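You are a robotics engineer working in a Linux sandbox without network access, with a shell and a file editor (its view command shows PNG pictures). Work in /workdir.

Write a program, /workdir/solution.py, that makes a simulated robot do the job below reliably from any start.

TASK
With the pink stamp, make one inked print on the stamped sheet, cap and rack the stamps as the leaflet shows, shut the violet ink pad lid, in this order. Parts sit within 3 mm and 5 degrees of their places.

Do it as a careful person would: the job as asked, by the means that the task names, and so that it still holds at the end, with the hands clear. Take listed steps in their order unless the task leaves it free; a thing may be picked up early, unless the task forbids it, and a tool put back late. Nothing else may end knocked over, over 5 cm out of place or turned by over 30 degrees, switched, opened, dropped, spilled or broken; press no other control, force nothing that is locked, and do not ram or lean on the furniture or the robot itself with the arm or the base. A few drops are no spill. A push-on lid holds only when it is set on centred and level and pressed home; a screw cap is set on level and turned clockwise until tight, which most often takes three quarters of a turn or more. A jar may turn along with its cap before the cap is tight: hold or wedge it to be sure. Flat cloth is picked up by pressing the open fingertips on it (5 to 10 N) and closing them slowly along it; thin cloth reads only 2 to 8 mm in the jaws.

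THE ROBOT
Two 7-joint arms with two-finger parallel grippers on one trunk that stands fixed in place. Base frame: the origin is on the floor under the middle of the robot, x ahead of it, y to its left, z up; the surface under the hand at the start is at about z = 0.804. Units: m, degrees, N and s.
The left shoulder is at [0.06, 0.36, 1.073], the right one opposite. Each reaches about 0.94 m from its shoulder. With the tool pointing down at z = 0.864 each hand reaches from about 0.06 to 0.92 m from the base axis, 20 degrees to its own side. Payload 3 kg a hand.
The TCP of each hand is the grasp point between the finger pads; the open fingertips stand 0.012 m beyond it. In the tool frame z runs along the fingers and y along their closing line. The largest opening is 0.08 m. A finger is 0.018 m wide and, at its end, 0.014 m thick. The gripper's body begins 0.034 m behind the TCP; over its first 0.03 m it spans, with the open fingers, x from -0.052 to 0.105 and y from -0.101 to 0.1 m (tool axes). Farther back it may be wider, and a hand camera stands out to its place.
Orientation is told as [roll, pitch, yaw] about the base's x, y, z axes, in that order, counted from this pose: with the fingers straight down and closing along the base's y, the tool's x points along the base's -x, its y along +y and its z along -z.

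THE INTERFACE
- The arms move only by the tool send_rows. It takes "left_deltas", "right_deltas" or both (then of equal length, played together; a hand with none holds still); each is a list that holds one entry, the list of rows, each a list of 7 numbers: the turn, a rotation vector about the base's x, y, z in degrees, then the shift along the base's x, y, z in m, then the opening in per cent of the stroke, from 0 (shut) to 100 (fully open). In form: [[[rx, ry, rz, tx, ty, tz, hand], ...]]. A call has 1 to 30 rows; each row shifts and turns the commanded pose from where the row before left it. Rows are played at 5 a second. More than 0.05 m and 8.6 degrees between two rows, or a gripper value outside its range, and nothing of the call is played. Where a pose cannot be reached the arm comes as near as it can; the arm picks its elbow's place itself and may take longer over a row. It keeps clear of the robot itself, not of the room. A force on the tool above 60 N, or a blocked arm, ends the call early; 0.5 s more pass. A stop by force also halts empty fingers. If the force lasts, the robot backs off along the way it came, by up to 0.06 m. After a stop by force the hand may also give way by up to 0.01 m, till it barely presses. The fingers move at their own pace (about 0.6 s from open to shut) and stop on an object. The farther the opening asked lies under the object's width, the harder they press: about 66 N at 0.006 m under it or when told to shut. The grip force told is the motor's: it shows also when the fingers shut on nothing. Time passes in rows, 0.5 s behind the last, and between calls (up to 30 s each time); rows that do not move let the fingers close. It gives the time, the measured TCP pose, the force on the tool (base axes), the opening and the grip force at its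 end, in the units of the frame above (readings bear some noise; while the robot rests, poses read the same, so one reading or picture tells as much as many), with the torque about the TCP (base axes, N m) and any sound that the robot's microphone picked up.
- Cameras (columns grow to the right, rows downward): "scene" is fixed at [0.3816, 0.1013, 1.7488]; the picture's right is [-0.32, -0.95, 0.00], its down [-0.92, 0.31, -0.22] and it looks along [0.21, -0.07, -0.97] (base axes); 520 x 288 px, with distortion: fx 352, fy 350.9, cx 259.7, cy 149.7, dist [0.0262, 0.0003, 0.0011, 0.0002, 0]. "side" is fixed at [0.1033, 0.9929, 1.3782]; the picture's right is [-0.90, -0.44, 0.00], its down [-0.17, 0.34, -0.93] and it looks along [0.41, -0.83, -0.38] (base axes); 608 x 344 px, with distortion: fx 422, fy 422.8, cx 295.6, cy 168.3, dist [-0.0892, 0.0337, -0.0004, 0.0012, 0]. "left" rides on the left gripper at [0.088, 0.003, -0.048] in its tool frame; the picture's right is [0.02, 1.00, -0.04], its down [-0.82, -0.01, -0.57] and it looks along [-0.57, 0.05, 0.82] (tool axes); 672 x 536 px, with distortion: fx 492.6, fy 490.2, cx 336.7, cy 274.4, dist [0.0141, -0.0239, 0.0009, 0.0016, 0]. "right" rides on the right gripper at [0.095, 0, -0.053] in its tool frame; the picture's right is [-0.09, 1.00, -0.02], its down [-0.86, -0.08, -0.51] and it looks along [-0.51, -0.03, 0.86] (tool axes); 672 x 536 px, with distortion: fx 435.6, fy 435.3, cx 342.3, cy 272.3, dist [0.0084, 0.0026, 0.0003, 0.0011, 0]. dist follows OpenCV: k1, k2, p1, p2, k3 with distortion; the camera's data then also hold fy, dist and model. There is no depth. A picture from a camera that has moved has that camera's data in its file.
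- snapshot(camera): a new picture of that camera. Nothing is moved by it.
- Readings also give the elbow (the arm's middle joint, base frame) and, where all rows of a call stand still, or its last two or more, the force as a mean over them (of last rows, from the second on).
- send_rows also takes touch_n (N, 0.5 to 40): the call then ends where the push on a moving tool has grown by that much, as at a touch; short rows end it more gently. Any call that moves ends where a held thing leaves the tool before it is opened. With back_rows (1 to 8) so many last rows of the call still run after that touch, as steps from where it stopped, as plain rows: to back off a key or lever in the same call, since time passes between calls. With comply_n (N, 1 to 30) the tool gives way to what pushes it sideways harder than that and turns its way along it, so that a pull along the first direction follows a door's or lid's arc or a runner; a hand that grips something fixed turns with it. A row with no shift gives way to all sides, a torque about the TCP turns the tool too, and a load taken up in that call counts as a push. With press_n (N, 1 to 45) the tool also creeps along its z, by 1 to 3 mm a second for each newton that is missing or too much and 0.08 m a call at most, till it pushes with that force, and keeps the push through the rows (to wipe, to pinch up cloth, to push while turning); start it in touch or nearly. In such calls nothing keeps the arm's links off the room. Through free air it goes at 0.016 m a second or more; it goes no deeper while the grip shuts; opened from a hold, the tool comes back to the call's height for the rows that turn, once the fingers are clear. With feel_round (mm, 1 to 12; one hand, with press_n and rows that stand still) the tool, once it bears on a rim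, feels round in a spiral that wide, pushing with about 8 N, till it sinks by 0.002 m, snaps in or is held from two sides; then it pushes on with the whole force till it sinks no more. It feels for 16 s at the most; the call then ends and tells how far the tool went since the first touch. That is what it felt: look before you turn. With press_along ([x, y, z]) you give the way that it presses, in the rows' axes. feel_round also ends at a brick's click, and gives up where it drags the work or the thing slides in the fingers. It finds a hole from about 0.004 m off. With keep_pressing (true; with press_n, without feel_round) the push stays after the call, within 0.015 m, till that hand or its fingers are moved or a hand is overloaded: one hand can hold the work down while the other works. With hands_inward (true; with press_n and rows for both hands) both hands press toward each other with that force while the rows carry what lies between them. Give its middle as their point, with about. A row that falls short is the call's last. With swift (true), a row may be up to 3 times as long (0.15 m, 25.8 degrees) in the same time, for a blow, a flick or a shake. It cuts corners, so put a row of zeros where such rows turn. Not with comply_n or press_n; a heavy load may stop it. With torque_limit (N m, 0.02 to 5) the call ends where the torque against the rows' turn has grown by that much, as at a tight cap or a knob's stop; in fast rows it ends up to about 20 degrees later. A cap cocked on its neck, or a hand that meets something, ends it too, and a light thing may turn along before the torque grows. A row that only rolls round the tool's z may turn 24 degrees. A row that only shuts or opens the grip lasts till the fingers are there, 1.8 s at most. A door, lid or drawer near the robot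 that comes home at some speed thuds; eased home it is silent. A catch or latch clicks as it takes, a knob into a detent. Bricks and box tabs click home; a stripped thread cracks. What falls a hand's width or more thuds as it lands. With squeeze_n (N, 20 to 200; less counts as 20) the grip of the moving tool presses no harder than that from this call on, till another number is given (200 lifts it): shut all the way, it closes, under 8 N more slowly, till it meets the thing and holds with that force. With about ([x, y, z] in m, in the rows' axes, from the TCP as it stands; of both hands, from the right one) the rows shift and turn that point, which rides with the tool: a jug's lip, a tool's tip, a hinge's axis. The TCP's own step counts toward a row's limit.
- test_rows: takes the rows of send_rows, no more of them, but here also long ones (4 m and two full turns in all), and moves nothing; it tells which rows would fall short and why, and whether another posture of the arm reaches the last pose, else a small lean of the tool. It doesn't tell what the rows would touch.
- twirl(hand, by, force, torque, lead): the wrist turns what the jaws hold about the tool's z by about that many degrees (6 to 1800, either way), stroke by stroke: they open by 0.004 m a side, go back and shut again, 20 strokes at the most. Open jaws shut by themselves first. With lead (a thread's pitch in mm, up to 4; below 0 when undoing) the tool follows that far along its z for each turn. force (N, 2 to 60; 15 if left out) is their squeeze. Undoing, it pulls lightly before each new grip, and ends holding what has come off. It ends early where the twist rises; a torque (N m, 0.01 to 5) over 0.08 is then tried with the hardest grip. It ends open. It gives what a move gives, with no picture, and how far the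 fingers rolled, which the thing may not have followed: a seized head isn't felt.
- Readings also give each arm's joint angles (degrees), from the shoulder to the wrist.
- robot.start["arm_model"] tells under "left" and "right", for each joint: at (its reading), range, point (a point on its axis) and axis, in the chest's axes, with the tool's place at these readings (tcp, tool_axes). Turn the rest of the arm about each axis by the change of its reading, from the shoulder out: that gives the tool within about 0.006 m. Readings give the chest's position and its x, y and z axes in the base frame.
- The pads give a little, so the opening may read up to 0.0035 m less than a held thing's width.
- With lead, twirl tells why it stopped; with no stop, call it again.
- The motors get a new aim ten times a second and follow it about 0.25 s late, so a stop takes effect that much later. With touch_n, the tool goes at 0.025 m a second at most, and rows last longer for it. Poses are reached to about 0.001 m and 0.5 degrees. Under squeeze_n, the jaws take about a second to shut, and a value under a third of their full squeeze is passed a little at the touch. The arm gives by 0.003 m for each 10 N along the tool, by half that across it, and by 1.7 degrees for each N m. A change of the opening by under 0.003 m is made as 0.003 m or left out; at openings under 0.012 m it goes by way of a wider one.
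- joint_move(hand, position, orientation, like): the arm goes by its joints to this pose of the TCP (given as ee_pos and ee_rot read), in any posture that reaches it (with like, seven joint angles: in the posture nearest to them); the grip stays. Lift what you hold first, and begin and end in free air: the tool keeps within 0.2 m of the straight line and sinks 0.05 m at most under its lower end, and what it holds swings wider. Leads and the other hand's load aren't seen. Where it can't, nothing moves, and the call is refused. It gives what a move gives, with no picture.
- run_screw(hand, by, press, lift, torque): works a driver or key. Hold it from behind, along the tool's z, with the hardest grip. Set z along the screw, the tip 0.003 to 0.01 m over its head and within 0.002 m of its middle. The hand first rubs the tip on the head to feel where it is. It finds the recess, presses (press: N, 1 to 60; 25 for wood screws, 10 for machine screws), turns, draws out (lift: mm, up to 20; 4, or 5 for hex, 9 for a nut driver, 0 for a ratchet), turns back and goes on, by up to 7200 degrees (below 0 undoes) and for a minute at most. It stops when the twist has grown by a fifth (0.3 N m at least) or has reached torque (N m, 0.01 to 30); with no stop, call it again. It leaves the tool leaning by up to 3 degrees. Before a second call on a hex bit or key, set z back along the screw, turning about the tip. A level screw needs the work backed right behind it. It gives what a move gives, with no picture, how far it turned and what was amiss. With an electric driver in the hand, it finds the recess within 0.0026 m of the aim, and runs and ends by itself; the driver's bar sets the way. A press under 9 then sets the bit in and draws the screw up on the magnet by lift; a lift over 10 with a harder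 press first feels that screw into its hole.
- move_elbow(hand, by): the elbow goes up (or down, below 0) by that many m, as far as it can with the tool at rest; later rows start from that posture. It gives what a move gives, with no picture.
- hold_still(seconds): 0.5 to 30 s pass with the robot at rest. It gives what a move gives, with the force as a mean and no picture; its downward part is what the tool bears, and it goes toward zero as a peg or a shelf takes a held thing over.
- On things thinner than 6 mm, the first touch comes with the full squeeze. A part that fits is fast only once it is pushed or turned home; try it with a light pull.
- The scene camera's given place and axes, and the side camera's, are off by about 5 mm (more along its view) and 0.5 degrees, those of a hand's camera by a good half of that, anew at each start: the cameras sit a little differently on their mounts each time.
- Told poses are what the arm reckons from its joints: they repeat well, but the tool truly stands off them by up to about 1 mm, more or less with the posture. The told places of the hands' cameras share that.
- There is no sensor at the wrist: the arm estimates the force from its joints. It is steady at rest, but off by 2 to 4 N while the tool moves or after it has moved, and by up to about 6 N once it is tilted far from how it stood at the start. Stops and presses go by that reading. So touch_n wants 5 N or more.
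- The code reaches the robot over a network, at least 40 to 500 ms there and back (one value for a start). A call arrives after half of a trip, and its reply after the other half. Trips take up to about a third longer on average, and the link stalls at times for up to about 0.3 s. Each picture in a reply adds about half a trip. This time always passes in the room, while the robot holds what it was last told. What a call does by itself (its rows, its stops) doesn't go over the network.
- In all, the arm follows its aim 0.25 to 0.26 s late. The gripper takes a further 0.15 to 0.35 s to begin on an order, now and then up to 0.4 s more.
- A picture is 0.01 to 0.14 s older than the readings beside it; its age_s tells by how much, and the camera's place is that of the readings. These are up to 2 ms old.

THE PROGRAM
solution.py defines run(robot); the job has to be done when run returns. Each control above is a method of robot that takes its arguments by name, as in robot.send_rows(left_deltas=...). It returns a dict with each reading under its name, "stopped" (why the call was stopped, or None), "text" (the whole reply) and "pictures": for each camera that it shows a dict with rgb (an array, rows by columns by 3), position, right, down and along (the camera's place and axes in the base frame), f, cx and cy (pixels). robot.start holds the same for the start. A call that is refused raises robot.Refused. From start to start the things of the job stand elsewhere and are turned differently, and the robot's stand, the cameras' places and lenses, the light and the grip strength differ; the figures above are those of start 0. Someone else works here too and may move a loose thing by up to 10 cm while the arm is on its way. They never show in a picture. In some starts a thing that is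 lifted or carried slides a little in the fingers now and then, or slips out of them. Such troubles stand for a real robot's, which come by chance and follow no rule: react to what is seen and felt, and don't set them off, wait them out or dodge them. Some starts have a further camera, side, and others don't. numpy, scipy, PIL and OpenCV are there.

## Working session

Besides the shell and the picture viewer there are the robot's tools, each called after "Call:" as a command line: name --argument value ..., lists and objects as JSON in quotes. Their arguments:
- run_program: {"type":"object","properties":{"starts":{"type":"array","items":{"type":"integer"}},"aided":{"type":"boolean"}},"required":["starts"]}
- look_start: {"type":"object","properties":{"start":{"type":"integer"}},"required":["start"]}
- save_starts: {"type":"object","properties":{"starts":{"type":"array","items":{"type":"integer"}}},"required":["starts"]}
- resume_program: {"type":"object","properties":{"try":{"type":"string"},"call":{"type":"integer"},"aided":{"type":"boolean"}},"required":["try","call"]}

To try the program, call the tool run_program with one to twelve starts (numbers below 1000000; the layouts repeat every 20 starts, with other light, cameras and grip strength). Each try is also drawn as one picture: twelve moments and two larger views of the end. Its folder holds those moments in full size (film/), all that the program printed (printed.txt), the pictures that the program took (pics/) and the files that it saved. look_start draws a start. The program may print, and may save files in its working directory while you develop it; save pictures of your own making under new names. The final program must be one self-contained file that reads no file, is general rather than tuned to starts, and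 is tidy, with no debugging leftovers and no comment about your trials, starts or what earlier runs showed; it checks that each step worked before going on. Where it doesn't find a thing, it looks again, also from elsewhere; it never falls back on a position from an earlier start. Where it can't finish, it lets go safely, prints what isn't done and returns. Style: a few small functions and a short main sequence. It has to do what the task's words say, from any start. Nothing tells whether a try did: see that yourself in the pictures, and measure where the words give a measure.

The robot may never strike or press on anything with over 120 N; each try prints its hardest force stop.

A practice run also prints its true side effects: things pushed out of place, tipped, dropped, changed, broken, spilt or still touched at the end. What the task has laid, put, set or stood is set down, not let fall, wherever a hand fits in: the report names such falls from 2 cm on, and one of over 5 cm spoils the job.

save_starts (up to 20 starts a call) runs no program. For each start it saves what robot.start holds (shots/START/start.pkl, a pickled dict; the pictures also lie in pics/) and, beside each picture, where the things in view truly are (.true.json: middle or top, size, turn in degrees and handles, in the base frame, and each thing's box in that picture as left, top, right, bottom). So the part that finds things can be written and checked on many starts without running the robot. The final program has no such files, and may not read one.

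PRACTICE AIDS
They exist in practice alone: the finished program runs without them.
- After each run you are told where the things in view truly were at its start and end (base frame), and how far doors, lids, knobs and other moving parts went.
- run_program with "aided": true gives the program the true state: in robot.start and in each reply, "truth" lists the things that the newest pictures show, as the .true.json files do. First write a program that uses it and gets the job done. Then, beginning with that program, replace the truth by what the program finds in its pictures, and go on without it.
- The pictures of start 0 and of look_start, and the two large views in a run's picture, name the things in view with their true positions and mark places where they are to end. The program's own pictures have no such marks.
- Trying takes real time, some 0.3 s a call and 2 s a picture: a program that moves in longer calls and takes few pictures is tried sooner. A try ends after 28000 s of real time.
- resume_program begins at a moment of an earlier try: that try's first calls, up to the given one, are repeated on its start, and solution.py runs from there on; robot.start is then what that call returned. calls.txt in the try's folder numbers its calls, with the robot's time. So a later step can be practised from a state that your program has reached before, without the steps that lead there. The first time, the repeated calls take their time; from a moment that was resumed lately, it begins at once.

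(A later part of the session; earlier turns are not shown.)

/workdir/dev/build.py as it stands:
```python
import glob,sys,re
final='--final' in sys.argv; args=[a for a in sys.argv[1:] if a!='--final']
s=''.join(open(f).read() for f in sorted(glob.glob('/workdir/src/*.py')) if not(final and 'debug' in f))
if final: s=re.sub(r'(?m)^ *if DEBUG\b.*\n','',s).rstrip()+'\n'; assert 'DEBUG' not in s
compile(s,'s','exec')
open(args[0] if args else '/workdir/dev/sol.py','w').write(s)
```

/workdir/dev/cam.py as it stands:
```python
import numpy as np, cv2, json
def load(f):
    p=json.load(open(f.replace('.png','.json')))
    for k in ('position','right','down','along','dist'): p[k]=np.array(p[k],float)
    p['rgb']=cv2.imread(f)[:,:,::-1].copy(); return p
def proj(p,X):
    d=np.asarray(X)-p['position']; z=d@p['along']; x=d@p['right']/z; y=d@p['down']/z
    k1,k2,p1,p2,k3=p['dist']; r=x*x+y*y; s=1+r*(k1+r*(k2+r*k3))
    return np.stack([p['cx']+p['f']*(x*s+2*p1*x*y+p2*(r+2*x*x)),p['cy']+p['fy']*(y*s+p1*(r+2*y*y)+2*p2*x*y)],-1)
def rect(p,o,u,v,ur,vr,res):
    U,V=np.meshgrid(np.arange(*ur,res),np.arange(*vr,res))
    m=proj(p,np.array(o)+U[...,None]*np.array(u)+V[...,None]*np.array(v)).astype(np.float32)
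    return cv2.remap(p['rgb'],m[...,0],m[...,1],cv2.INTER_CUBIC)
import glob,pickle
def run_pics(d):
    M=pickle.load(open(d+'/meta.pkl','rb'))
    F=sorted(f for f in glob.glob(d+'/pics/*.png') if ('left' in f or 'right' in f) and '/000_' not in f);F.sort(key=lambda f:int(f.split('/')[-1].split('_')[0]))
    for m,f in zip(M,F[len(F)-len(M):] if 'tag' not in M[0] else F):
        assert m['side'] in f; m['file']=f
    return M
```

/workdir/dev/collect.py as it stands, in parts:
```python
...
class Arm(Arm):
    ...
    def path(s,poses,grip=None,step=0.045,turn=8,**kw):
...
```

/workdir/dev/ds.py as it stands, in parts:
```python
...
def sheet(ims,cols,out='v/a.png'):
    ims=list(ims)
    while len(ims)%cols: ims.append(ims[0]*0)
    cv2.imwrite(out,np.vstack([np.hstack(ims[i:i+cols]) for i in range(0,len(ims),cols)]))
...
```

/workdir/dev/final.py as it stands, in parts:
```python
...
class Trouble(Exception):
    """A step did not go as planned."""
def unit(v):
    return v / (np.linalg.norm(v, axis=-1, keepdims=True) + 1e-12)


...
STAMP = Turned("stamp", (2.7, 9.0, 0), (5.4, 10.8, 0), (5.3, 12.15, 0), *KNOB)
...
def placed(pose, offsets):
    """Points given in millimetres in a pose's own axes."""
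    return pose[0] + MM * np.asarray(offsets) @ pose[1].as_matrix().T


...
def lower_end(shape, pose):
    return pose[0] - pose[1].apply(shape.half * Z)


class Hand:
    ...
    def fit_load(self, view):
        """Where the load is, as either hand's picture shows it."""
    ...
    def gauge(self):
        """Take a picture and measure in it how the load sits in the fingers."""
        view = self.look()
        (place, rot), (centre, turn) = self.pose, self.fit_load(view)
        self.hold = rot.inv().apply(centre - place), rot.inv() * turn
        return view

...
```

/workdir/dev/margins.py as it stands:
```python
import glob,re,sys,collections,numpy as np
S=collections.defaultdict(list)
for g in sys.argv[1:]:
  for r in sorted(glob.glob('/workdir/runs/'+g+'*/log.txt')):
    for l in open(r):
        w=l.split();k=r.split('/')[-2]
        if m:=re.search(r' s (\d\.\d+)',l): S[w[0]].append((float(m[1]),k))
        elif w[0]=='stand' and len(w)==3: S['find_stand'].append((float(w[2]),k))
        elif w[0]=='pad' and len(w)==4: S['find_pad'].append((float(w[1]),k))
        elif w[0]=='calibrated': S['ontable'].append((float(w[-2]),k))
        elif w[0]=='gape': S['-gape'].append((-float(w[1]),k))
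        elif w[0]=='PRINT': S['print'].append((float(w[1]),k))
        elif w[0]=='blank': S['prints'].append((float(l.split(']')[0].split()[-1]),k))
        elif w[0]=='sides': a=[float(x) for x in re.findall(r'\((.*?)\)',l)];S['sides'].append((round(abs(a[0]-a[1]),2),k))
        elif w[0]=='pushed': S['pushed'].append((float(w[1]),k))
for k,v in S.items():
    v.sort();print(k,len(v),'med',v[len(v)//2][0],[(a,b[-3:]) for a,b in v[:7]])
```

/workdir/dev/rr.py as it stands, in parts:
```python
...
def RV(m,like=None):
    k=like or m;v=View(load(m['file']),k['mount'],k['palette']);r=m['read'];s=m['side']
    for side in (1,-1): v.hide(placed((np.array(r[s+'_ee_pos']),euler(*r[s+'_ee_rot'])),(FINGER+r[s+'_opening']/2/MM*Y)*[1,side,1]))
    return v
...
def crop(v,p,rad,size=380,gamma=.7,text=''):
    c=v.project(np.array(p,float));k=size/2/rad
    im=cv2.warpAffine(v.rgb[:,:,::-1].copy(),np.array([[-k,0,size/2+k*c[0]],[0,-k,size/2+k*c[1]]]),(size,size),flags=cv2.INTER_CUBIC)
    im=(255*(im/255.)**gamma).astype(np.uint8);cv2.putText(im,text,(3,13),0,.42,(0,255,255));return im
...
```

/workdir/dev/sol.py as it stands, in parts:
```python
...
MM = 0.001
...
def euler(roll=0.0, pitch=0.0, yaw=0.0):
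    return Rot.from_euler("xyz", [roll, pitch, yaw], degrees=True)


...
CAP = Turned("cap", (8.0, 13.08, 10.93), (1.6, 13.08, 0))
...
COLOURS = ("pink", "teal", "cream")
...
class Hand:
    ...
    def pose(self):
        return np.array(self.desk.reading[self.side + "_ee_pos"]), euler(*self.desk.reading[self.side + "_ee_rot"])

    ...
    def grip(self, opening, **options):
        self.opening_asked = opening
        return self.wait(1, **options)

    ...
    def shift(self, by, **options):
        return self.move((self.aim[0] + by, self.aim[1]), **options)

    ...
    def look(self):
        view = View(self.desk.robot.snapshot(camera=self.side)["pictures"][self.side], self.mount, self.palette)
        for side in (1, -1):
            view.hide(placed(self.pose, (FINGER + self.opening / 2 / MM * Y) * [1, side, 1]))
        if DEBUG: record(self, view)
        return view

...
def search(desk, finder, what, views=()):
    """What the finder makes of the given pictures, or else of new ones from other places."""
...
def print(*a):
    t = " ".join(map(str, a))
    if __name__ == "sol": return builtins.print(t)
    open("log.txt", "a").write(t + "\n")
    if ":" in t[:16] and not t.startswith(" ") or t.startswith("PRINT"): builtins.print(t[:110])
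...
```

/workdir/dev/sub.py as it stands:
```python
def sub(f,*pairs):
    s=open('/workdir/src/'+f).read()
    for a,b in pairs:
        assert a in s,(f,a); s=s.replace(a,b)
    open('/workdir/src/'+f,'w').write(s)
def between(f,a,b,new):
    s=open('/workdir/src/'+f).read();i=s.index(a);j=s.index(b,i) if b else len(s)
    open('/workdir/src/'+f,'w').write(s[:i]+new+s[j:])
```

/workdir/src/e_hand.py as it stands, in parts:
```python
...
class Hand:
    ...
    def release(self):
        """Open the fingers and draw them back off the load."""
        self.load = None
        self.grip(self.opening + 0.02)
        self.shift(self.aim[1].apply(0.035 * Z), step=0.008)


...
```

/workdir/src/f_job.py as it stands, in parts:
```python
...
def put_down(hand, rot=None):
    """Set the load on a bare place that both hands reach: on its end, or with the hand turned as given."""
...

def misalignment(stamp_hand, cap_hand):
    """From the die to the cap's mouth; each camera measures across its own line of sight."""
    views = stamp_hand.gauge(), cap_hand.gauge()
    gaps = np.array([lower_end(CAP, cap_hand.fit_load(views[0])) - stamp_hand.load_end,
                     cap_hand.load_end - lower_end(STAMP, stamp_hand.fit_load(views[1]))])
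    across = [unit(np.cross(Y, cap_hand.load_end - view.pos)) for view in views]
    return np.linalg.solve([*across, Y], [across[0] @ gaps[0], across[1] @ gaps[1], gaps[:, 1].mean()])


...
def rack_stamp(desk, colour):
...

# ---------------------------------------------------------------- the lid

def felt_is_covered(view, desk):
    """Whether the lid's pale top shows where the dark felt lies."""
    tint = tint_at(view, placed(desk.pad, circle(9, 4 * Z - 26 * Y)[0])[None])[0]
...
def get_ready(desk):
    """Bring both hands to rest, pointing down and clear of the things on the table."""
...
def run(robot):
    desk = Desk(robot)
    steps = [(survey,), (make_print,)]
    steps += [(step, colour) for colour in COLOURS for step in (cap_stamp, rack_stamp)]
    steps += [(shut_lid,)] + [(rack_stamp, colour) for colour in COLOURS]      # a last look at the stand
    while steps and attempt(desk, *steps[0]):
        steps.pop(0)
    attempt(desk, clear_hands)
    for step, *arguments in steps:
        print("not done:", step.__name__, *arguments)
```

View /workdir/v/a.png

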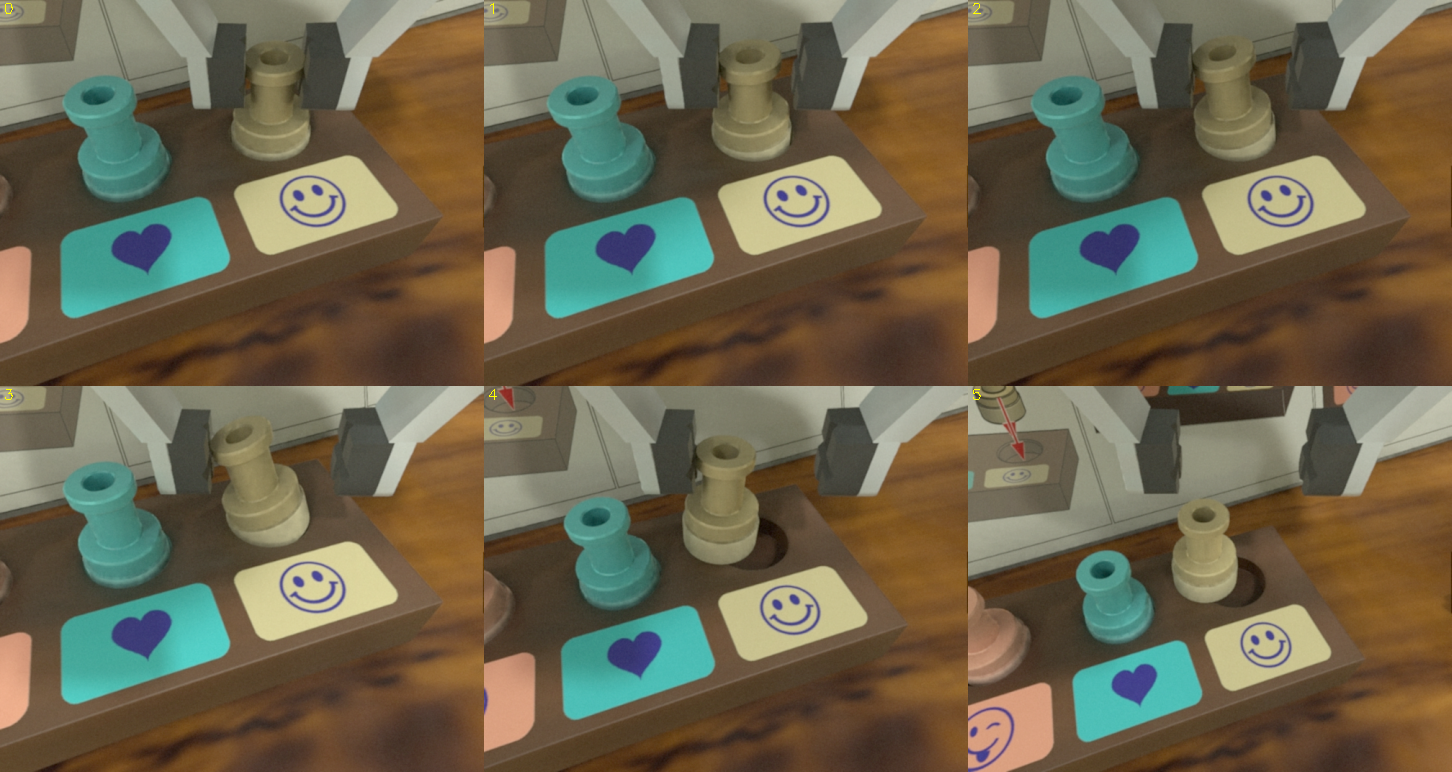

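```bash
cd /workdir && cat > dev/t1.py <<'E'
h=left
def see(t):
    h.look(); print("S:",t,h.pose[0].round(4),h.opening,h.force)
h.grip(0.024); see("open")
h.shift(-0.0035*Z,step=0.0015,rest=1); see("down")
h.grip(0.030); see("open")
h.grip(0.036); see("open")
h.shift(0.012*Z,step=0.008,rest=2); see("up12")
h.shift(0.023*Z,step=0.008,rest=2); see("up35")
E
python dev/resume.py 038_start208 78 dev/t1.py
```

```text
call 441 729.6 s snapshot
```

Call:
resume_program --try "038_start208" --call 436

```text
start 208: the program ran to its end; ended at 736 s after 15 calls; force stops 0; side effects: none; picture: runs/041_start208/film.png
truly, at the start (base frame, m): pink stamp middle [0.609, 0.017, 0.811], turned -56.0 degrees; stamped sheet middle [0.667, -0.268, 0.796], its own corners [[0.557, -0.175, 0.798], [0.579, -0.387, 0.795], [0.783, -0.362, 0.799], [0.755, -0.149, 0.795]], 100% lying open; wooden stamp stand middle [0.7, 0.101, 0.807], turned -81.0 degrees; teal stamp middle [0.594, 0.147, 0.811], turned 89.0 degrees; cream stamp middle [0.63, 0.094, 0.811], turned 107.0 degrees; pink stamp cap middle [0.535, 0.106, 0.8], turned -76.0 degrees; teal stamp cap middle [0.536, 0.032, 0.8], turned -81.0 degrees; cream stamp cap middle [0.549, 0.184, 0.8], turned -78.0 degrees; violet ink pad lid middle [0.683, -0.094, 0.804], turned to 173.7 degrees (shut 0.0, open 178.0); violet ink pad middle [0.625, -0.107, 0.8], turned -78.0 degrees; blank white sheet middle [0.551, 0.396, 0.796], its own corners [[0.458, 0.484, 0.798], [0.5, 0.278, 0.799], [0.645, 0.307, 0.795], [0.603, 0.513, 0.795]], 100% lying open; red ink pad lid middle [0.681, 0.424, 0.807], turned to -0.0 degrees (shut 0.0, open 178.0); red ink pad middle [0.682, 0.424, 0.8], turned -59.0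 degrees; sponge middle [0.856, 0.452, 0.812]; stamp stand leaflet middle [0.881, 0.066, 0.923], turned -77.0 degrees; yellow slip middle [0.493, 0.619, 0.796], its own corners [[0.435, 0.689, 0.798], [0.446, 0.542, 0.795], [0.551, 0.55, 0.799], [0.54, 0.697, 0.795]], 100% lying open
truly, at the end (base frame, m): pink stamp middle [0.705, 0.15, 0.829], turned -55.0 degrees; stamped sheet middle [0.667, -0.268, 0.796], its own corners [[0.557, -0.175, 0.798], [0.579, -0.387, 0.795], [0.783, -0.362, 0.799], [0.755, -0.149, 0.795]], 100% lying open; wooden stamp stand middle [0.7, 0.101, 0.807], turned -80.0 degrees; teal stamp middle [0.712, 0.103, 0.829], turned 90.0 degrees; cream stamp middle [0.72, 0.056, 0.829], turned 123.0 degrees; pink stamp cap middle [0.705, 0.15, 0.815], turned -10.0 degrees; teal stamp cap middle [0.712, 0.103, 0.815], turned -179.0 degrees; cream stamp cap middle [0.72, 0.056, 0.815], turned -179.0 degrees; violet ink pad lid middle [0.684, -0.094, 0.804], turned to 174.1 degrees (shut 0.0, open 178.0); stamp stand leaflet middle [0.881, 0.066, 0.923], turned -77.0 degrees; violet ink pad middle [0.625, -0.107, 0.8], turned -78.0 degrees; red ink pad lid middle [0.681, 0.424, 0.807], turned to -0.0 degrees (shut 0.0, open 178.0); red ink pad middle [0.682, 0.424, 0.8], turned -59.0 degrees; blank white sheet middle [0.551, 0.396, 0.796], its own corners [[0.458, 0.484, 0.798], [0.5, 0.278, 0.799], [0.645, 0.307, 0.795], [0.603, 0.513, 0.795]], 100% lying open; pink duster middle [1.061, 0.265, 0.741], its own corners [[1.051, 0.34, 0.761], [1.062, 0.213, 0.737], [1.057, 0.183, 0.725], [1.036, 0.332, 0.725]], 14% lying open; sponge middle [0.856, 0.452, 0.812]
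truly, parts that move: violet ink pad lid turns from 0 (shut) to 178 (open) degrees: 173.7 at the start, 173.7 to 174.1 on the way, 174.1 at the end; red ink pad lid turns from 0 (shut) to 178 (open) degrees: -0 at the start, -0 to -0 on the way, -0 at the end
S: open [0.7181 0.0561 0.8455] 0.0239 [-0.5  0.3  1.6]
S: down [0.7183 0.0562 0.8416] 0.0239 [0.3 0.2 0.6]
S: open [0.7183 0.0562 0.8417] 0.03 [0.2 0.2 0.5]
S: open [0.7183 0.0562 0.8417] 0.0359 [0.4 0.2 0.6]
S: up12 [0.7185 0.0561 0.8536] 0.0359 [ 0.1  1.1 -0.8]
S: up35 [0.7183 0.0562 0.8763] 0.0359 [-0.3  1.1  0.5]
```

```bash
cd /workdir && python dev/rr.py 0.6 041_start208 0 1 2 3 4 5 && echo done
```

```text
done
```

View /workdir/v/a.png

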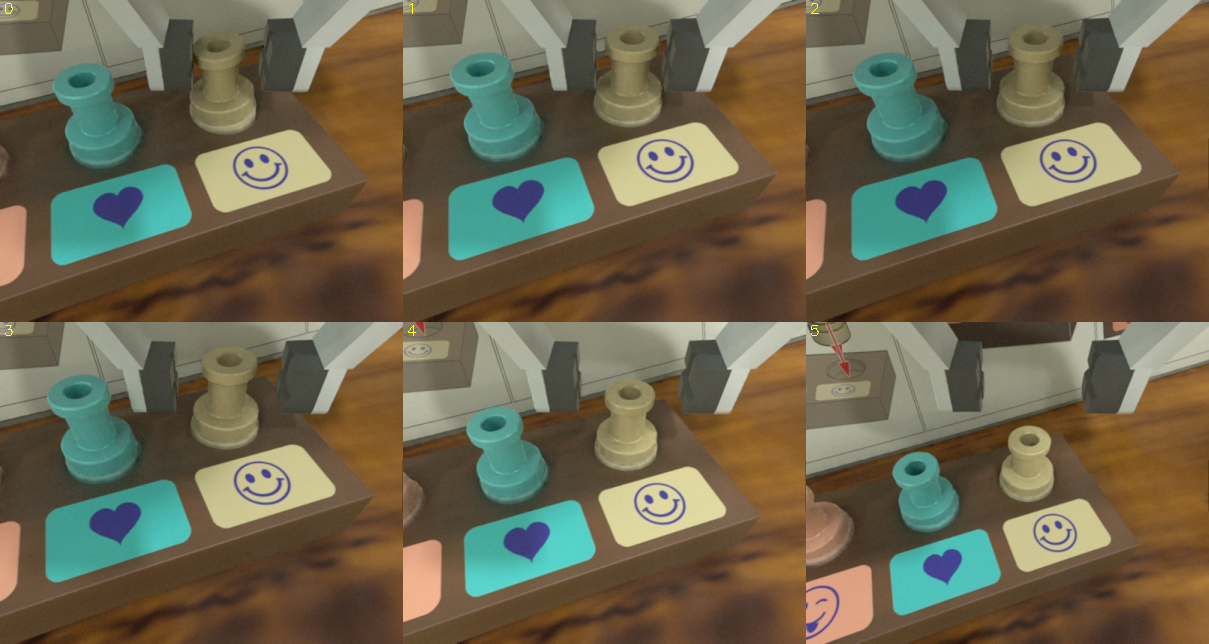

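```bash
cd /workdir && python - <<'E'
import sys; sys.path[:0]=['dev']
from sub import *
sub('e_hand.py',('''        self.load = None
        self.grip(self.opening + 0.02)
''','''        shape, width, self.load = self.load[0], self.opening, None
        if shape is not CAP and self.holds_straight:        # wipe the knob out of the fingertips' grooves
            self.grip(width + 8 * MM)
            self.shift(-3.5 * MM * Z, step=1.5 * MM, rest=1, touch_n=8)
        self.grip(width + 0.02)
'''))
sub('f_job.py',('''    steps += [(shut_lid,)] + [(rack_stamp, colour) for colour in COLOURS]      # a last look at the stand
''','''    steps += [(check_stand,), (shut_lid,), (check_stand,)]
'''),('''

# ---------------------------------------------------------------- the lid
''','''

def check_stand(desk):
    """Look at all three holes, and rack anew what no longer stands in its own."""
    for colour in COLOURS:
        rack_stamp(desk, colour)


# ---------------------------------------------------------------- the lid
'''),("    for step, *arguments in steps:\n        print","    for step, *arguments in dict.fromkeys(steps):\n        print"))
E
grep -B14 -A22 "cannot reach" runs/038_start200/log.txt | cut -c1-150 | grep -v "free\|creep"; echo; grep -v "free\|creep\|seed\|push \|ease" runs/038_start206/log.txt | grep -B12 -A10 "cannot make out" | cut -c1-170; python dev/margins.py 038_start20[0-79]
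```

```text
     push [  2.1 -12.2  -2.7] [ 0.4967 -0.0477  0.9636] [ 0.4989 -0.0079  0.9639] 0.0244
     push [  2.2 -13.8  -1.9] [ 0.4967 -0.0464  0.9635] [ 0.4995 -0.0067  0.9638] 0.0244
      t 214.2 right [0.4971, -0.0451, 0.9631] 0.0152 [2.2, -14.5, -1.7] ['heard: snap']
     push [  2.2 -14.5  -1.7] [ 0.4971 -0.0451  0.9631] [ 0.4993 -0.0061  0.9634] 0.0244
     ease [  1.1 -10.1  -2.5]
     ease [ 0.9 -6.6 -2.3]
      look 24 right t 244.1
      load 24 [0.7275 0.14   0.8815] s 0.54 [  2.8  -1.2 -21.8] [ 3.9 -0. ] o15.8
      stand 24 [0.6989 0.0952 0.8266] s 0.78 
   short right [0.718 0.138 0.874] [ 0.0001 -0.      0.0049]
   short right [0.718 0.138 0.874] [-0.0011 -0.0001  0.0038]
   short right [0.718 0.138 0.874] [-0.0013 -0.0005  0.0037]
   short right [0.718 0.138 0.874] [-0.0016 -0.0003  0.0032]
rack_stamp: the right hand cannot reach [0.718 0.138 0.874]
      look 25 right t 263.6
      look 26 right t 263.6
      load 26 [ 0.4708 -0.004   0.8734] s 0.67 [  2.3  -0.6 -21.6] [ 3.9 -0. ] o15.8
      look 27 left t 283.2
   seed pink capped stamp [0.84, 0.12, 0.11, 0.1]
pick left pink capped stamp [0.4426 0.0459 0.8222] [  0.   0. -20.]
      look 28 left t 289.8
      near 28 [0.4432 0.0457 0.822 ] s 0.88 
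      look 29 left t 297.4
      load 29 [0.4428 0.0455 0.8824] s 0.62 [  0.2  -0.6 -17.1] [-0.2  0. ] o16.2
      look 30 left t 301.2
      load 30 [0.7237 0.1385 0.8828] s 0.61 [  1.   -0.7 -17.7] [-0.2  0. ] o16.2
      stand 30 [0.699  0.0945 0.8265] s 0.88 
      look 31 left t 303.4
      load 31 [0.7222 0.1379 0.8534] s 0.63 [ -0.1  -0.7 -16.5] [-0.2  0. ] o16.2
      stand 31 [0.6991 0.0944 0.827 ] s 0.67 
      look 32 left t 305.7

      look 24 right t 198.4
      load 24 [ 0.5587 -0.0584  0.9506] s 0.54 [  1.6   1.1 -19.3] [-0.  -0.2] o16.0
      look 25 left t 198.4
      load 25 [ 0.5562 -0.0246  0.9474] s 0.90 [  9.1   0.9 -11.6] [-8.2 -0. ] o25.0
      load 24 [ 0.5584 -0.0212  0.9506] s 0.58 [ 5.8 -1.2 -8.3] [-16.7   1.4] o25.0
      load 25 [ 0.5562 -0.0599  0.949 ] s 0.54 [ -0.9  -0.5 -17.9] [-0.  -0.2] o16.0
   gap [ 1.000e-02  1.564e+01 -1.340e+00]
      t 212.4 right [0.5573, -0.0557, 0.9481] 0.016 [-1.3, -1.3, 2.5] ['stopped in row 13 (right hand): the force on the tool changed by as much as was asked; the']
   pushed 4.2 [-0.3, -2.5, 3.6]
      look 26 right t 266.2
      load 26 [ 0.5517 -0.0171  0.9497] s 0.19 [ -2.7   2.2 -16.1] [-0.  -0.2] o16.0
      load 26 [ 0.5626 -0.0134  0.9472] s 0.23 [  8.2  -0.3 -19.8] [-33.8   0.8] o16.0
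cap_stamp: cannot make out what the right hand holds
      t 269.5 right [0.5569, -0.127, 0.9485] 0.0 [-1.6, 2.8, 2.2] ['heard: thud', 'stopped in row 4 (right hand): the held thing left the tool; the commanded pose is now 
cap_stamp: the right hand lost what it held
      t 279.5 left [0.558, 0.0808, 0.9559] 0.0 [1.1, -2.1, 3.3] ['heard: thud, thud', 'stopped in row 9 (left hand): the held thing left the tool; the commanded pose is n
cap_stamp: the left hand lost what it held
      look 27 left t 294.4
      tumbled 27 [0.6424 0.1722 0.8097] s 0.60 
      look 28 left t 300.3
      look 29 left t 303.4
      tumbled 28 [0.6439 0.1731 0.8076] s 0.57 
      tumbled 29 [0.6439 0.1731 0.8076] s 0.57 
ontable 18 med 427.0 [(149.0, '200'), (171.0, '204'), (180.0, '205'), (211.0, '201'), (213.0, '203'), (223.0, '202'), (357.0, '207')]
find_stand 9 med 0.82 [(0.77, '204'), (0.79, '205'), (0.81, '209'), (0.82, '201'), (0.82, '207'), (0.83, '202'), (0.85, '203')]
find_pad 9 med 0.63 [(0.57, '203'), (0.61, '204'), (0.62, '209'), (0.63, '200'), (0.63, '201'), (0.64, '206'), (0.65, '202')]
sides 9 med 0.29 [(0.12, '205'), (0.15, '207'), (0.25, '203'), (0.29, '202'), (0.29, '206'), (0.3, '209'), (0.31, '201')]
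prints 9 med 948.0 [(398.0, '205'), (765.0, '204'), (824.0, '202'), (923.0, '207'), (948.0, '209'), (1006.0, '201'), (1193.0, '200')]
-gape 55 med -0.08 [(-0.24, '209'), (-0.23, '209'), (-0.22, '200'), (-0.22, '203'), (-0.21, '205'), (-0.21, '209'), (-0.19, '201')]
near 63 med 0.88 [(0.57, '206'), (0.65, '206'), (0.7, '201'), (0.75, '201'), (0.75, '205'), (0.76, '202'), (0.78, '206')]
load 417 med 0.59 [(0.19, '206'), (0.23, '206'), (0.47, '200'), (0.47, '204'), (0.48, '200'), (0.48, '201'), (0.48, '201')]
pad 9 med 0.62 [(0.57, '206'), (0.6, '205'), (0.61, '203'), (0.62, '200'), (0.62, '201'), (0.64, '202'), (0.66, '209')]
print 9 med 0.151 [(0.118, '205'), (0.148, '200'), (0.149, '202'), (0.15, '204'), (0.151, '209'), (0.154, '206'), (0.158, '203')]
pushed 55 med 4.2 [(-1.8, '204'), (-1.6, '204'), (-1.6, '204'), (-1.3, '207'), (-1.2, '201'), (-1.2, '205'), (-1.1, '205')]
stand 148 med 0.64 [(0.51, '200'), (0.52, '200'), (0.54, '201'), (0.54, '201'), (0.54, '203'), (0.54, '203'), (0.55, '201')]
racked 54 med 0.7 [(0.53, '202'), (0.56, '201'), (0.57, '202'), (0.58, '202'), (0.59, '201'), (0.59, '201'), (0.6, '201')]
lid 98 med 0.84 [(0.6, '205'), (0.6, '205'), (0.64, '206'), (0.64, '206'), (0.65, '202'), (0.65, '202'), (0.65, '203')]
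tumbled 17 med 0.84 [(0.57, '206'), (0.57, '206'), (0.6, '206'), (0.6, '206'), (0.6, '206'), (0.62, '206'), (0.62, '206')]
```

```bash
cd /workdir && grep -v "creep\|seed" runs/038_start206/log.txt | grep -B62 "cannot make out" | cut -c1-130; python - <<'E'
import sys;sys.path[:0]=['dev']
from rr import *
M=run_pics('runs/038_start206')
ims=[]
for i in range(19,27):
    v=RV(M[i]);r=M[i]['read'];s=M[i]['side'];p=np.array(r[s+'_ee_pos'])+euler(*r[s+'_ee_rot']).apply(-0.025*Z)
    ims.append(crop(v,p,170,330,text=f'{i} {s}'))
sheet(ims,4)
E
```

```text
       free 8.6 0.59
      load 22 [ 0.5586 -0.0227  0.9511] s 0.59 [ 5.7 -2.2 -7.1] [-16.6   0.7] o25.0
       free 1.5 0.57
      load 23 [ 0.5514 -0.0667  0.9547] s 0.57 [ -1.1  -1.  -17.4] [-0.  -0.2] o16.0
   gap [ 4.49 21.55 -6.82]
      t 196.5 right [0.5573, -0.0583, 0.9488] 0.016 [-1.7, -0.1, 1.6] ['stopped in row 11 (right hand): the force on the tool chan
   pushed 1.6 [1.6, -2.5, 4.9]
      look 24 right t 198.4
       free 1.1 0.54
      load 24 [ 0.5587 -0.0584  0.9506] s 0.54 [  1.6   1.1 -19.3] [-0.  -0.2] o16.0
      look 25 left t 198.4
       free 1.3 0.9
      load 25 [ 0.5562 -0.0246  0.9474] s 0.90 [  9.1   0.9 -11.6] [-8.2 -0. ] o25.0
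       free 8.8 0.58
      load 24 [ 0.5584 -0.0212  0.9506] s 0.58 [ 5.8 -1.2 -8.3] [-16.7   1.4] o25.0
       free 0.5 0.54
      load 25 [ 0.5562 -0.0599  0.949 ] s 0.54 [ -0.9  -0.5 -17.9] [-0.  -0.2] o16.0
   gap [ 1.000e-02  1.564e+01 -1.340e+00]
      t 212.4 right [0.5573, -0.0557, 0.9481] 0.016 [-1.3, -1.3, 2.5] ['stopped in row 13 (right hand): the force on the tool chan
   pushed 4.2 [-0.3, -2.5, 3.6]
     push [-0.3 -3.1  2.2] [ 0.5573 -0.0549  0.948 ] [ 0.5573 -0.0099  0.9558] 0.025
     push [-0.6 -5.1  2.1] [ 0.5576 -0.0539  0.9479] [ 0.5577 -0.0087  0.9556] 0.025
     push [-0.5 -6.8  1.9] [ 0.5577 -0.053   0.9474] [ 0.558  -0.0078  0.9555] 0.025
     push [-0.5 -8.3  1.7] [ 0.5579 -0.0521  0.9472] [ 0.5583 -0.007   0.9551] 0.025
     push [ -1.1 -10.4   2. ] [ 0.5586 -0.0506  0.9471] [ 0.5587 -0.0056  0.9552] 0.025
     push [ -0.5 -12.2   1.2] [ 0.5584 -0.0501  0.9473] [ 0.559  -0.005   0.9553] 0.025
     push [ -1.5 -13.1   1.1] [ 0.5592 -0.0492  0.9471] [ 0.5595 -0.0042  0.9552] 0.025
     push [ -1.6 -14.4   1.3] [ 0.5593 -0.0481  0.9472] [ 0.5596 -0.0033  0.955 ] 0.025
     push [ -1.6 -15.9   1.7] [ 0.5596 -0.047   0.9468] [ 0.5601 -0.002   0.9546] 0.025
     push [ -1.4 -17.4   1.7] [ 0.5596 -0.0458  0.9466] [ 0.5601 -0.0013  0.9545] 0.025
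     push [ -0.2 -19.1   2.2] [ 0.56   -0.0452  0.9463] [ 5.602e-01 -3.000e-04  9.544e-01] 0.025
     push [ -1.  -21.3   2.4] [ 0.5604 -0.0438  0.9464] [5.609e-01 9.000e-04 9.543e-01] 0.025
     push [ -0.1 -22.9   1.1] [ 0.5604 -0.0431  0.9466] [0.5609 0.0018 0.9546] 0.025
     push [  0.2 -24.9   1. ] [ 0.5608 -0.042   0.9463] [0.5611 0.0027 0.9543] 0.025
     push [ -0.5 -26.7   0.4] [ 0.5613 -0.0411  0.9464] [0.5617 0.0035 0.9545] 0.025
     push [ -0.9 -29.2   1. ] [ 0.5616 -0.04    0.9463] [0.562  0.0048 0.9542] 0.025
     push [ -0.6 -31.5   0.9] [ 0.562  -0.0388  0.9461] [0.5622 0.0058 0.954 ] 0.025
     push [ -0.6 -33.6   0.6] [ 0.5624 -0.038   0.9459] [0.5625 0.0068 0.954 ] 0.025
     push [ -0.5 -35.6   0.6] [ 0.5627 -0.0368  0.9459] [0.5629 0.008  0.9536] 0.025
     push [ -0.4 -37.4   0.5] [ 0.5628 -0.036   0.9456] [0.5629 0.0087 0.9535] 0.025
     push [ -0.5 -39.5   0.5] [ 0.5631 -0.0347  0.9452] [0.5635 0.0101 0.9534] 0.025
     push [ -0.8 -40.5   0.2] [ 0.5634 -0.034   0.9452] [0.5637 0.0104 0.9535] 0.025
     push [ -1.3 -42.    0.1] [ 0.5635 -0.0327  0.9448] [0.5642 0.0115 0.9531] 0.025
     push [ -1.2 -43.7   0.5] [ 0.5637 -0.0316  0.9445] [0.5644 0.0126 0.9529] 0.025
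     push [ -1.  -45.1   0.6] [ 0.5639 -0.0306  0.944 ] [0.5647 0.0135 0.9531] 0.0253
     push [  0.1 -39.9  -5.7] [ 0.5624 -0.0255  0.9421] [0.564  0.0093 0.9562] 0.0253
     push [  0.4 -41.6  -5.9] [ 0.5624 -0.0247  0.9417] [0.5639 0.0101 0.9559] 0.0253
     push [ -0.8 -43.1  -5.9] [ 0.5628 -0.0239  0.9418] [0.5645 0.0109 0.9558] 0.0253
     push [ -1.  -44.7  -6.1] [ 0.5633 -0.0228  0.9413] [0.5648 0.0121 0.9557] 0.0253
     push [ -0.4 -46.2  -7. ] [ 0.5636 -0.0217  0.9416] [0.5651 0.0128 0.9558] 0.0253
     push [ -0.3 -47.8  -7.2] [ 0.5638 -0.0208  0.9415] [0.5655 0.0138 0.9557] 0.0253
     push [ -0.8 -31.7  -5. ] [ 0.562  -0.0094  0.9439] [0.5626 0.0058 0.9557] 0.023
     ease [  1.3 -20.6  -4.8]
     ease [  1.3 -15.2  -2.9]
     ease [ -0.1 -10.9  -2.5]
     ease [ 0.6 -9.3 -3.2]
     ease [-0.3 -6.4 -2.3]
      look 26 right t 266.2
       free 3.6 0.19
      load 26 [ 0.5517 -0.0171  0.9497] s 0.19 [ -2.7   2.2 -16.1] [-0.  -0.2] o16.0
       free 36.2 0.23
      load 26 [ 0.5626 -0.0134  0.9472] s 0.23 [  8.2  -0.3 -19.8] [-33.8   0.8] o16.0
cap_stamp: cannot make out what the right hand holds
```

View /workdir/v/a.png

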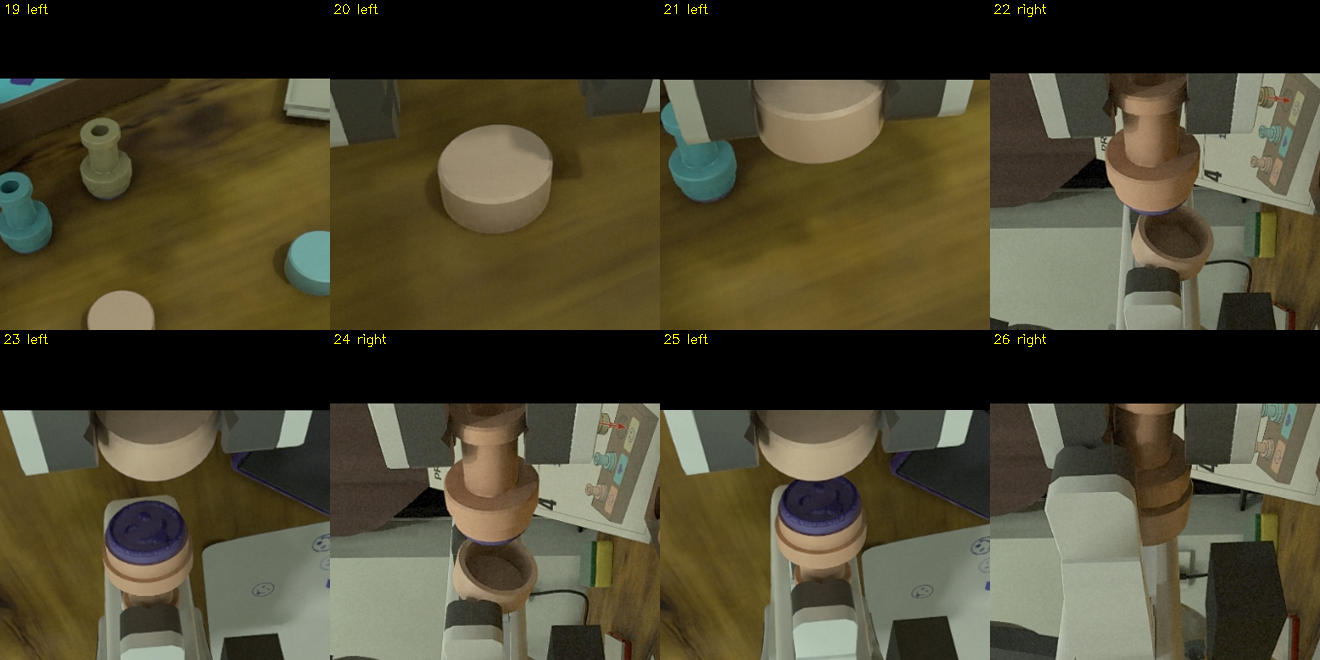

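```bash
cd /workdir && cat > dev/slides.py <<'E'
import glob,re,sys,numpy as np
allx=[]
for g in sys.argv[1:]:
  for r in sorted(glob.glob('/workdir/runs/'+g+'*/log.txt')):
    L=[];first=True
    lines=open(r).read().split('\n')
    for n,l in enumerate(lines):
        if l.strip().startswith('load'):
            b=re.findall(r'\[(.*?)\]',l);L.append((int(l.split()[1]),np.array(b[1].split(),float),np.array(b[2].split(),float),float(re.search(r' s (\S+)',l)[1])))
        if l.strip().startswith('gap ') and len(L)>=4:
            so,co,cx,sx=L[-4:]
            gs=sx[1][0]+14.5*np.radians(sx[2][0]);gc=cx[1][0]
            ts,tc=sx[2][0]-so[2][0],cx[2][0]-co[2][0]
            allx.append((gs,gc,sx[1][2],cx[1][2]))
            nxt=[x for x in lines[n+1:n+70]]
            end=next((i for i,x in enumerate(nxt) if 'look' in x),69);snap=any('snap' in x for x in nxt[:end]);np_=sum('push ' in x for x in nxt[:end])
            if abs(gs)>2.8 or abs(gc)>2.8 or abs(ts)>4 or abs(tc)>4 or (np_ and not snap): print(r.split('/')[-2],so[0],'stamp x %.1f z %.1f tilt own %.0f other %.0f | cap x %.1f z %.1f tilt %.0f %.0f'%(gs,sx[1][2],so[2][0],sx[2][0],gc,cx[1][2],co[2][0],cx[2][0]),'pushes',np_,'snap' if snap else '')
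print(len(allx),np.percentile(allx,[1,10,50,90,99],axis=0).round(1))
E
python dev/slides.py 02 03
```

```text
021_start111 40 stamp x 2.8 z -14.1 tilt own 3 other 0 | cap x 1.0 z -7.0 tilt -1 -2 pushes 0 
021_start111 42 stamp x 3.0 z -15.0 tilt own 2 other -0 | cap x 0.8 z -6.4 tilt -2 -2 pushes 0 
021_start111 44 stamp x 3.2 z -14.7 tilt own 2 other -0 | cap x 0.9 z -5.7 tilt -4 -5 pushes 0 snap
023_start117 38 stamp x 2.3 z -16.7 tilt own -0 other -0 | cap x 2.9 z -6.8 tilt 0 0 pushes 0 
023_start117 40 stamp x 2.9 z -16.8 tilt own -0 other -0 | cap x 3.0 z -6.3 tilt -0 -0 pushes 0 snap
023_start118 24 stamp x 3.1 z -15.5 tilt own 12 other 12 | cap x 0.4 z -9.1 tilt -0 -0 pushes 0 snap
027_start119 45 stamp x 1.7 z -14.7 tilt own 6 other 6 | cap x 3.0 z -8.2 tilt 0 0 pushes 0 snap
027_start120 65 stamp x 1.9 z -16.0 tilt own -0 other -0 | cap x 3.8 z -7.8 tilt -0 -0 pushes 0 snap
027_start121 24 stamp x 3.2 z -14.3 tilt own 0 other 0 | cap x -1.3 z -12.2 tilt 7 7 pushes 0 snap
027_start123 50 stamp x 2.8 z -17.1 tilt own 0 other 0 | cap x 0.3 z -7.3 tilt 0 0 pushes 0 snap
028_start126 51 stamp x 1.7 z -17.2 tilt own 0 other 0 | cap x 2.9 z -7.9 tilt 0 0 pushes 0 
028_start126 61 stamp x 2.1 z -17.2 tilt own 0 other 0 | cap x 2.9 z -7.3 tilt 0 0 pushes 0 
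028_start126 63 stamp x 2.6 z -17.6 tilt own 0 other 0 | cap x 3.0 z -6.6 tilt 0 0 pushes 0 
035_start131 26 stamp x 3.3 z -16.6 tilt own 4 other 4 | cap x 0.7 z -7.3 tilt -0 -0 pushes 0 
035_start131 28 stamp x 3.5 z -16.6 tilt own 4 other 4 | cap x 0.8 z -7.1 tilt -0 -0 pushes 0 
035_start131 30 stamp x 3.7 z -16.4 tilt own 4 other 4 | cap x 0.8 z -7.6 tilt -0 -0 pushes 0 
035_start131 32 stamp x 4.0 z -15.9 tilt own 4 other 4 | cap x 1.0 z -6.7 tilt -0 -0 pushes 0 
035_start131 34 stamp x 3.9 z -16.4 tilt own 4 other 4 | cap x 1.0 z -6.7 tilt -0 -0 pushes 0 snap
035_start131 91 stamp x 4.3 z -14.2 tilt own 0 other 0 | cap x 1.2 z -7.7 tilt -0 -0 pushes 0 
035_start131 93 stamp x 4.2 z -14.7 tilt own 0 other 0 | cap x 1.3 z -6.9 tilt -0 -0 pushes 0 snap
038_start200 52 stamp x 2.2 z -15.0 tilt own 0 other 0 | cap x 3.6 z -7.3 tilt -0 0 pushes 0 
038_start200 54 stamp x 2.4 z -15.2 tilt own 0 other 0 | cap x 3.4 z -7.6 tilt 0 0 pushes 4 snap
038_start206 22 stamp x -1.1 z -17.4 tilt own -0 other -0 | cap x 5.7 z -7.1 tilt -8 -17 pushes 0 
038_start206 24 stamp x -0.9 z -17.9 tilt own -0 other -0 | cap x 5.8 z -8.3 tilt -8 -17 pushes 32 
038_start207 44 stamp x 3.0 z -14.7 tilt own 0 other 0 | cap x 1.9 z -8.2 tilt 0 0 pushes 6 snap
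038_start209 26 stamp x 0.5 z -16.8 tilt own 5 other -1 | cap x 2.2 z -7.5 tilt 0 0 pushes 0 
038_start209 28 stamp x 0.4 z -16.9 tilt own 5 other -0 | cap x 1.8 z -7.3 tilt 0 0 pushes 12 snap
038_start209 40 stamp x 1.0 z -18.9 tilt own 5 other 1 | cap x 3.9 z -7.2 tilt 0 0 pushes 8 snap
038_start209 55 stamp x -0.0 z -16.7 tilt own 0 other -0 | cap x 3.1 z -7.9 tilt -0 -0 pushes 9 snap
214 [[ -1.1  -1.  -18.9  -9.9]
 [ -0.4  -0.1 -17.1  -8.8]
 [  1.4   1.  -15.6  -7.4]
 [  2.6   2.5 -14.1  -6.2]
 [  4.    3.9 -12.9  -5.3]]
```

```bash
cd /workdir && python - <<'E'
import sys; sys.path[:0]=['dev']
from sub import *
between('f_job.py','def misalignment(','    across = [unit(','''def check_hold(hand, pose):
    """Put down a level load that has turned in the fingers or slid off their middle: it would not bear a press."""
    off_middle = (placed(pose, hand.load[0].levels[-2] * Z) - hand.pose[0]) @ hand.pose[1].apply(X)
    if abs(off_middle) > 5 * MM or abs(pose[1].apply(Z) @ Y) < np.cos(np.radians(8)):
        get_ready(hand.desk)
        put_down(hand)
        raise Trouble(f"the load had slid in the {hand.side} hand")


def misalignment(stamp_hand, cap_hand):
    """From the die to the cap's mouth; each camera measures across its own line of sight."""
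    views = stamp_hand.gauge(), cap_hand.gauge()
    cap, stamp = cap_hand.fit_load(views[0]), stamp_hand.fit_load(views[1])
    check_hold(cap_hand, cap)
    check_hold(stamp_hand, stamp)
    gaps = np.array([lower_end(CAP, cap) - stamp_hand.load_end, cap_hand.load_end - lower_end(STAMP, stamp)])
''')
E
python dev/build.py --final dev/final.py && python dev/lint.py dev/final.py | tail -3 && python dev/build.py solution.py && python dev/build.py && echo ok
```

```text
unused attrs set()
__call__ unused ['view', 'pose'] undefined [] shadows set()
151 functions; longest [(17, 'rack_stamp'), (19, 'survey'), (20, 'close_on'), (22, 'calibrate'), (25, 'fit')]
ok
```

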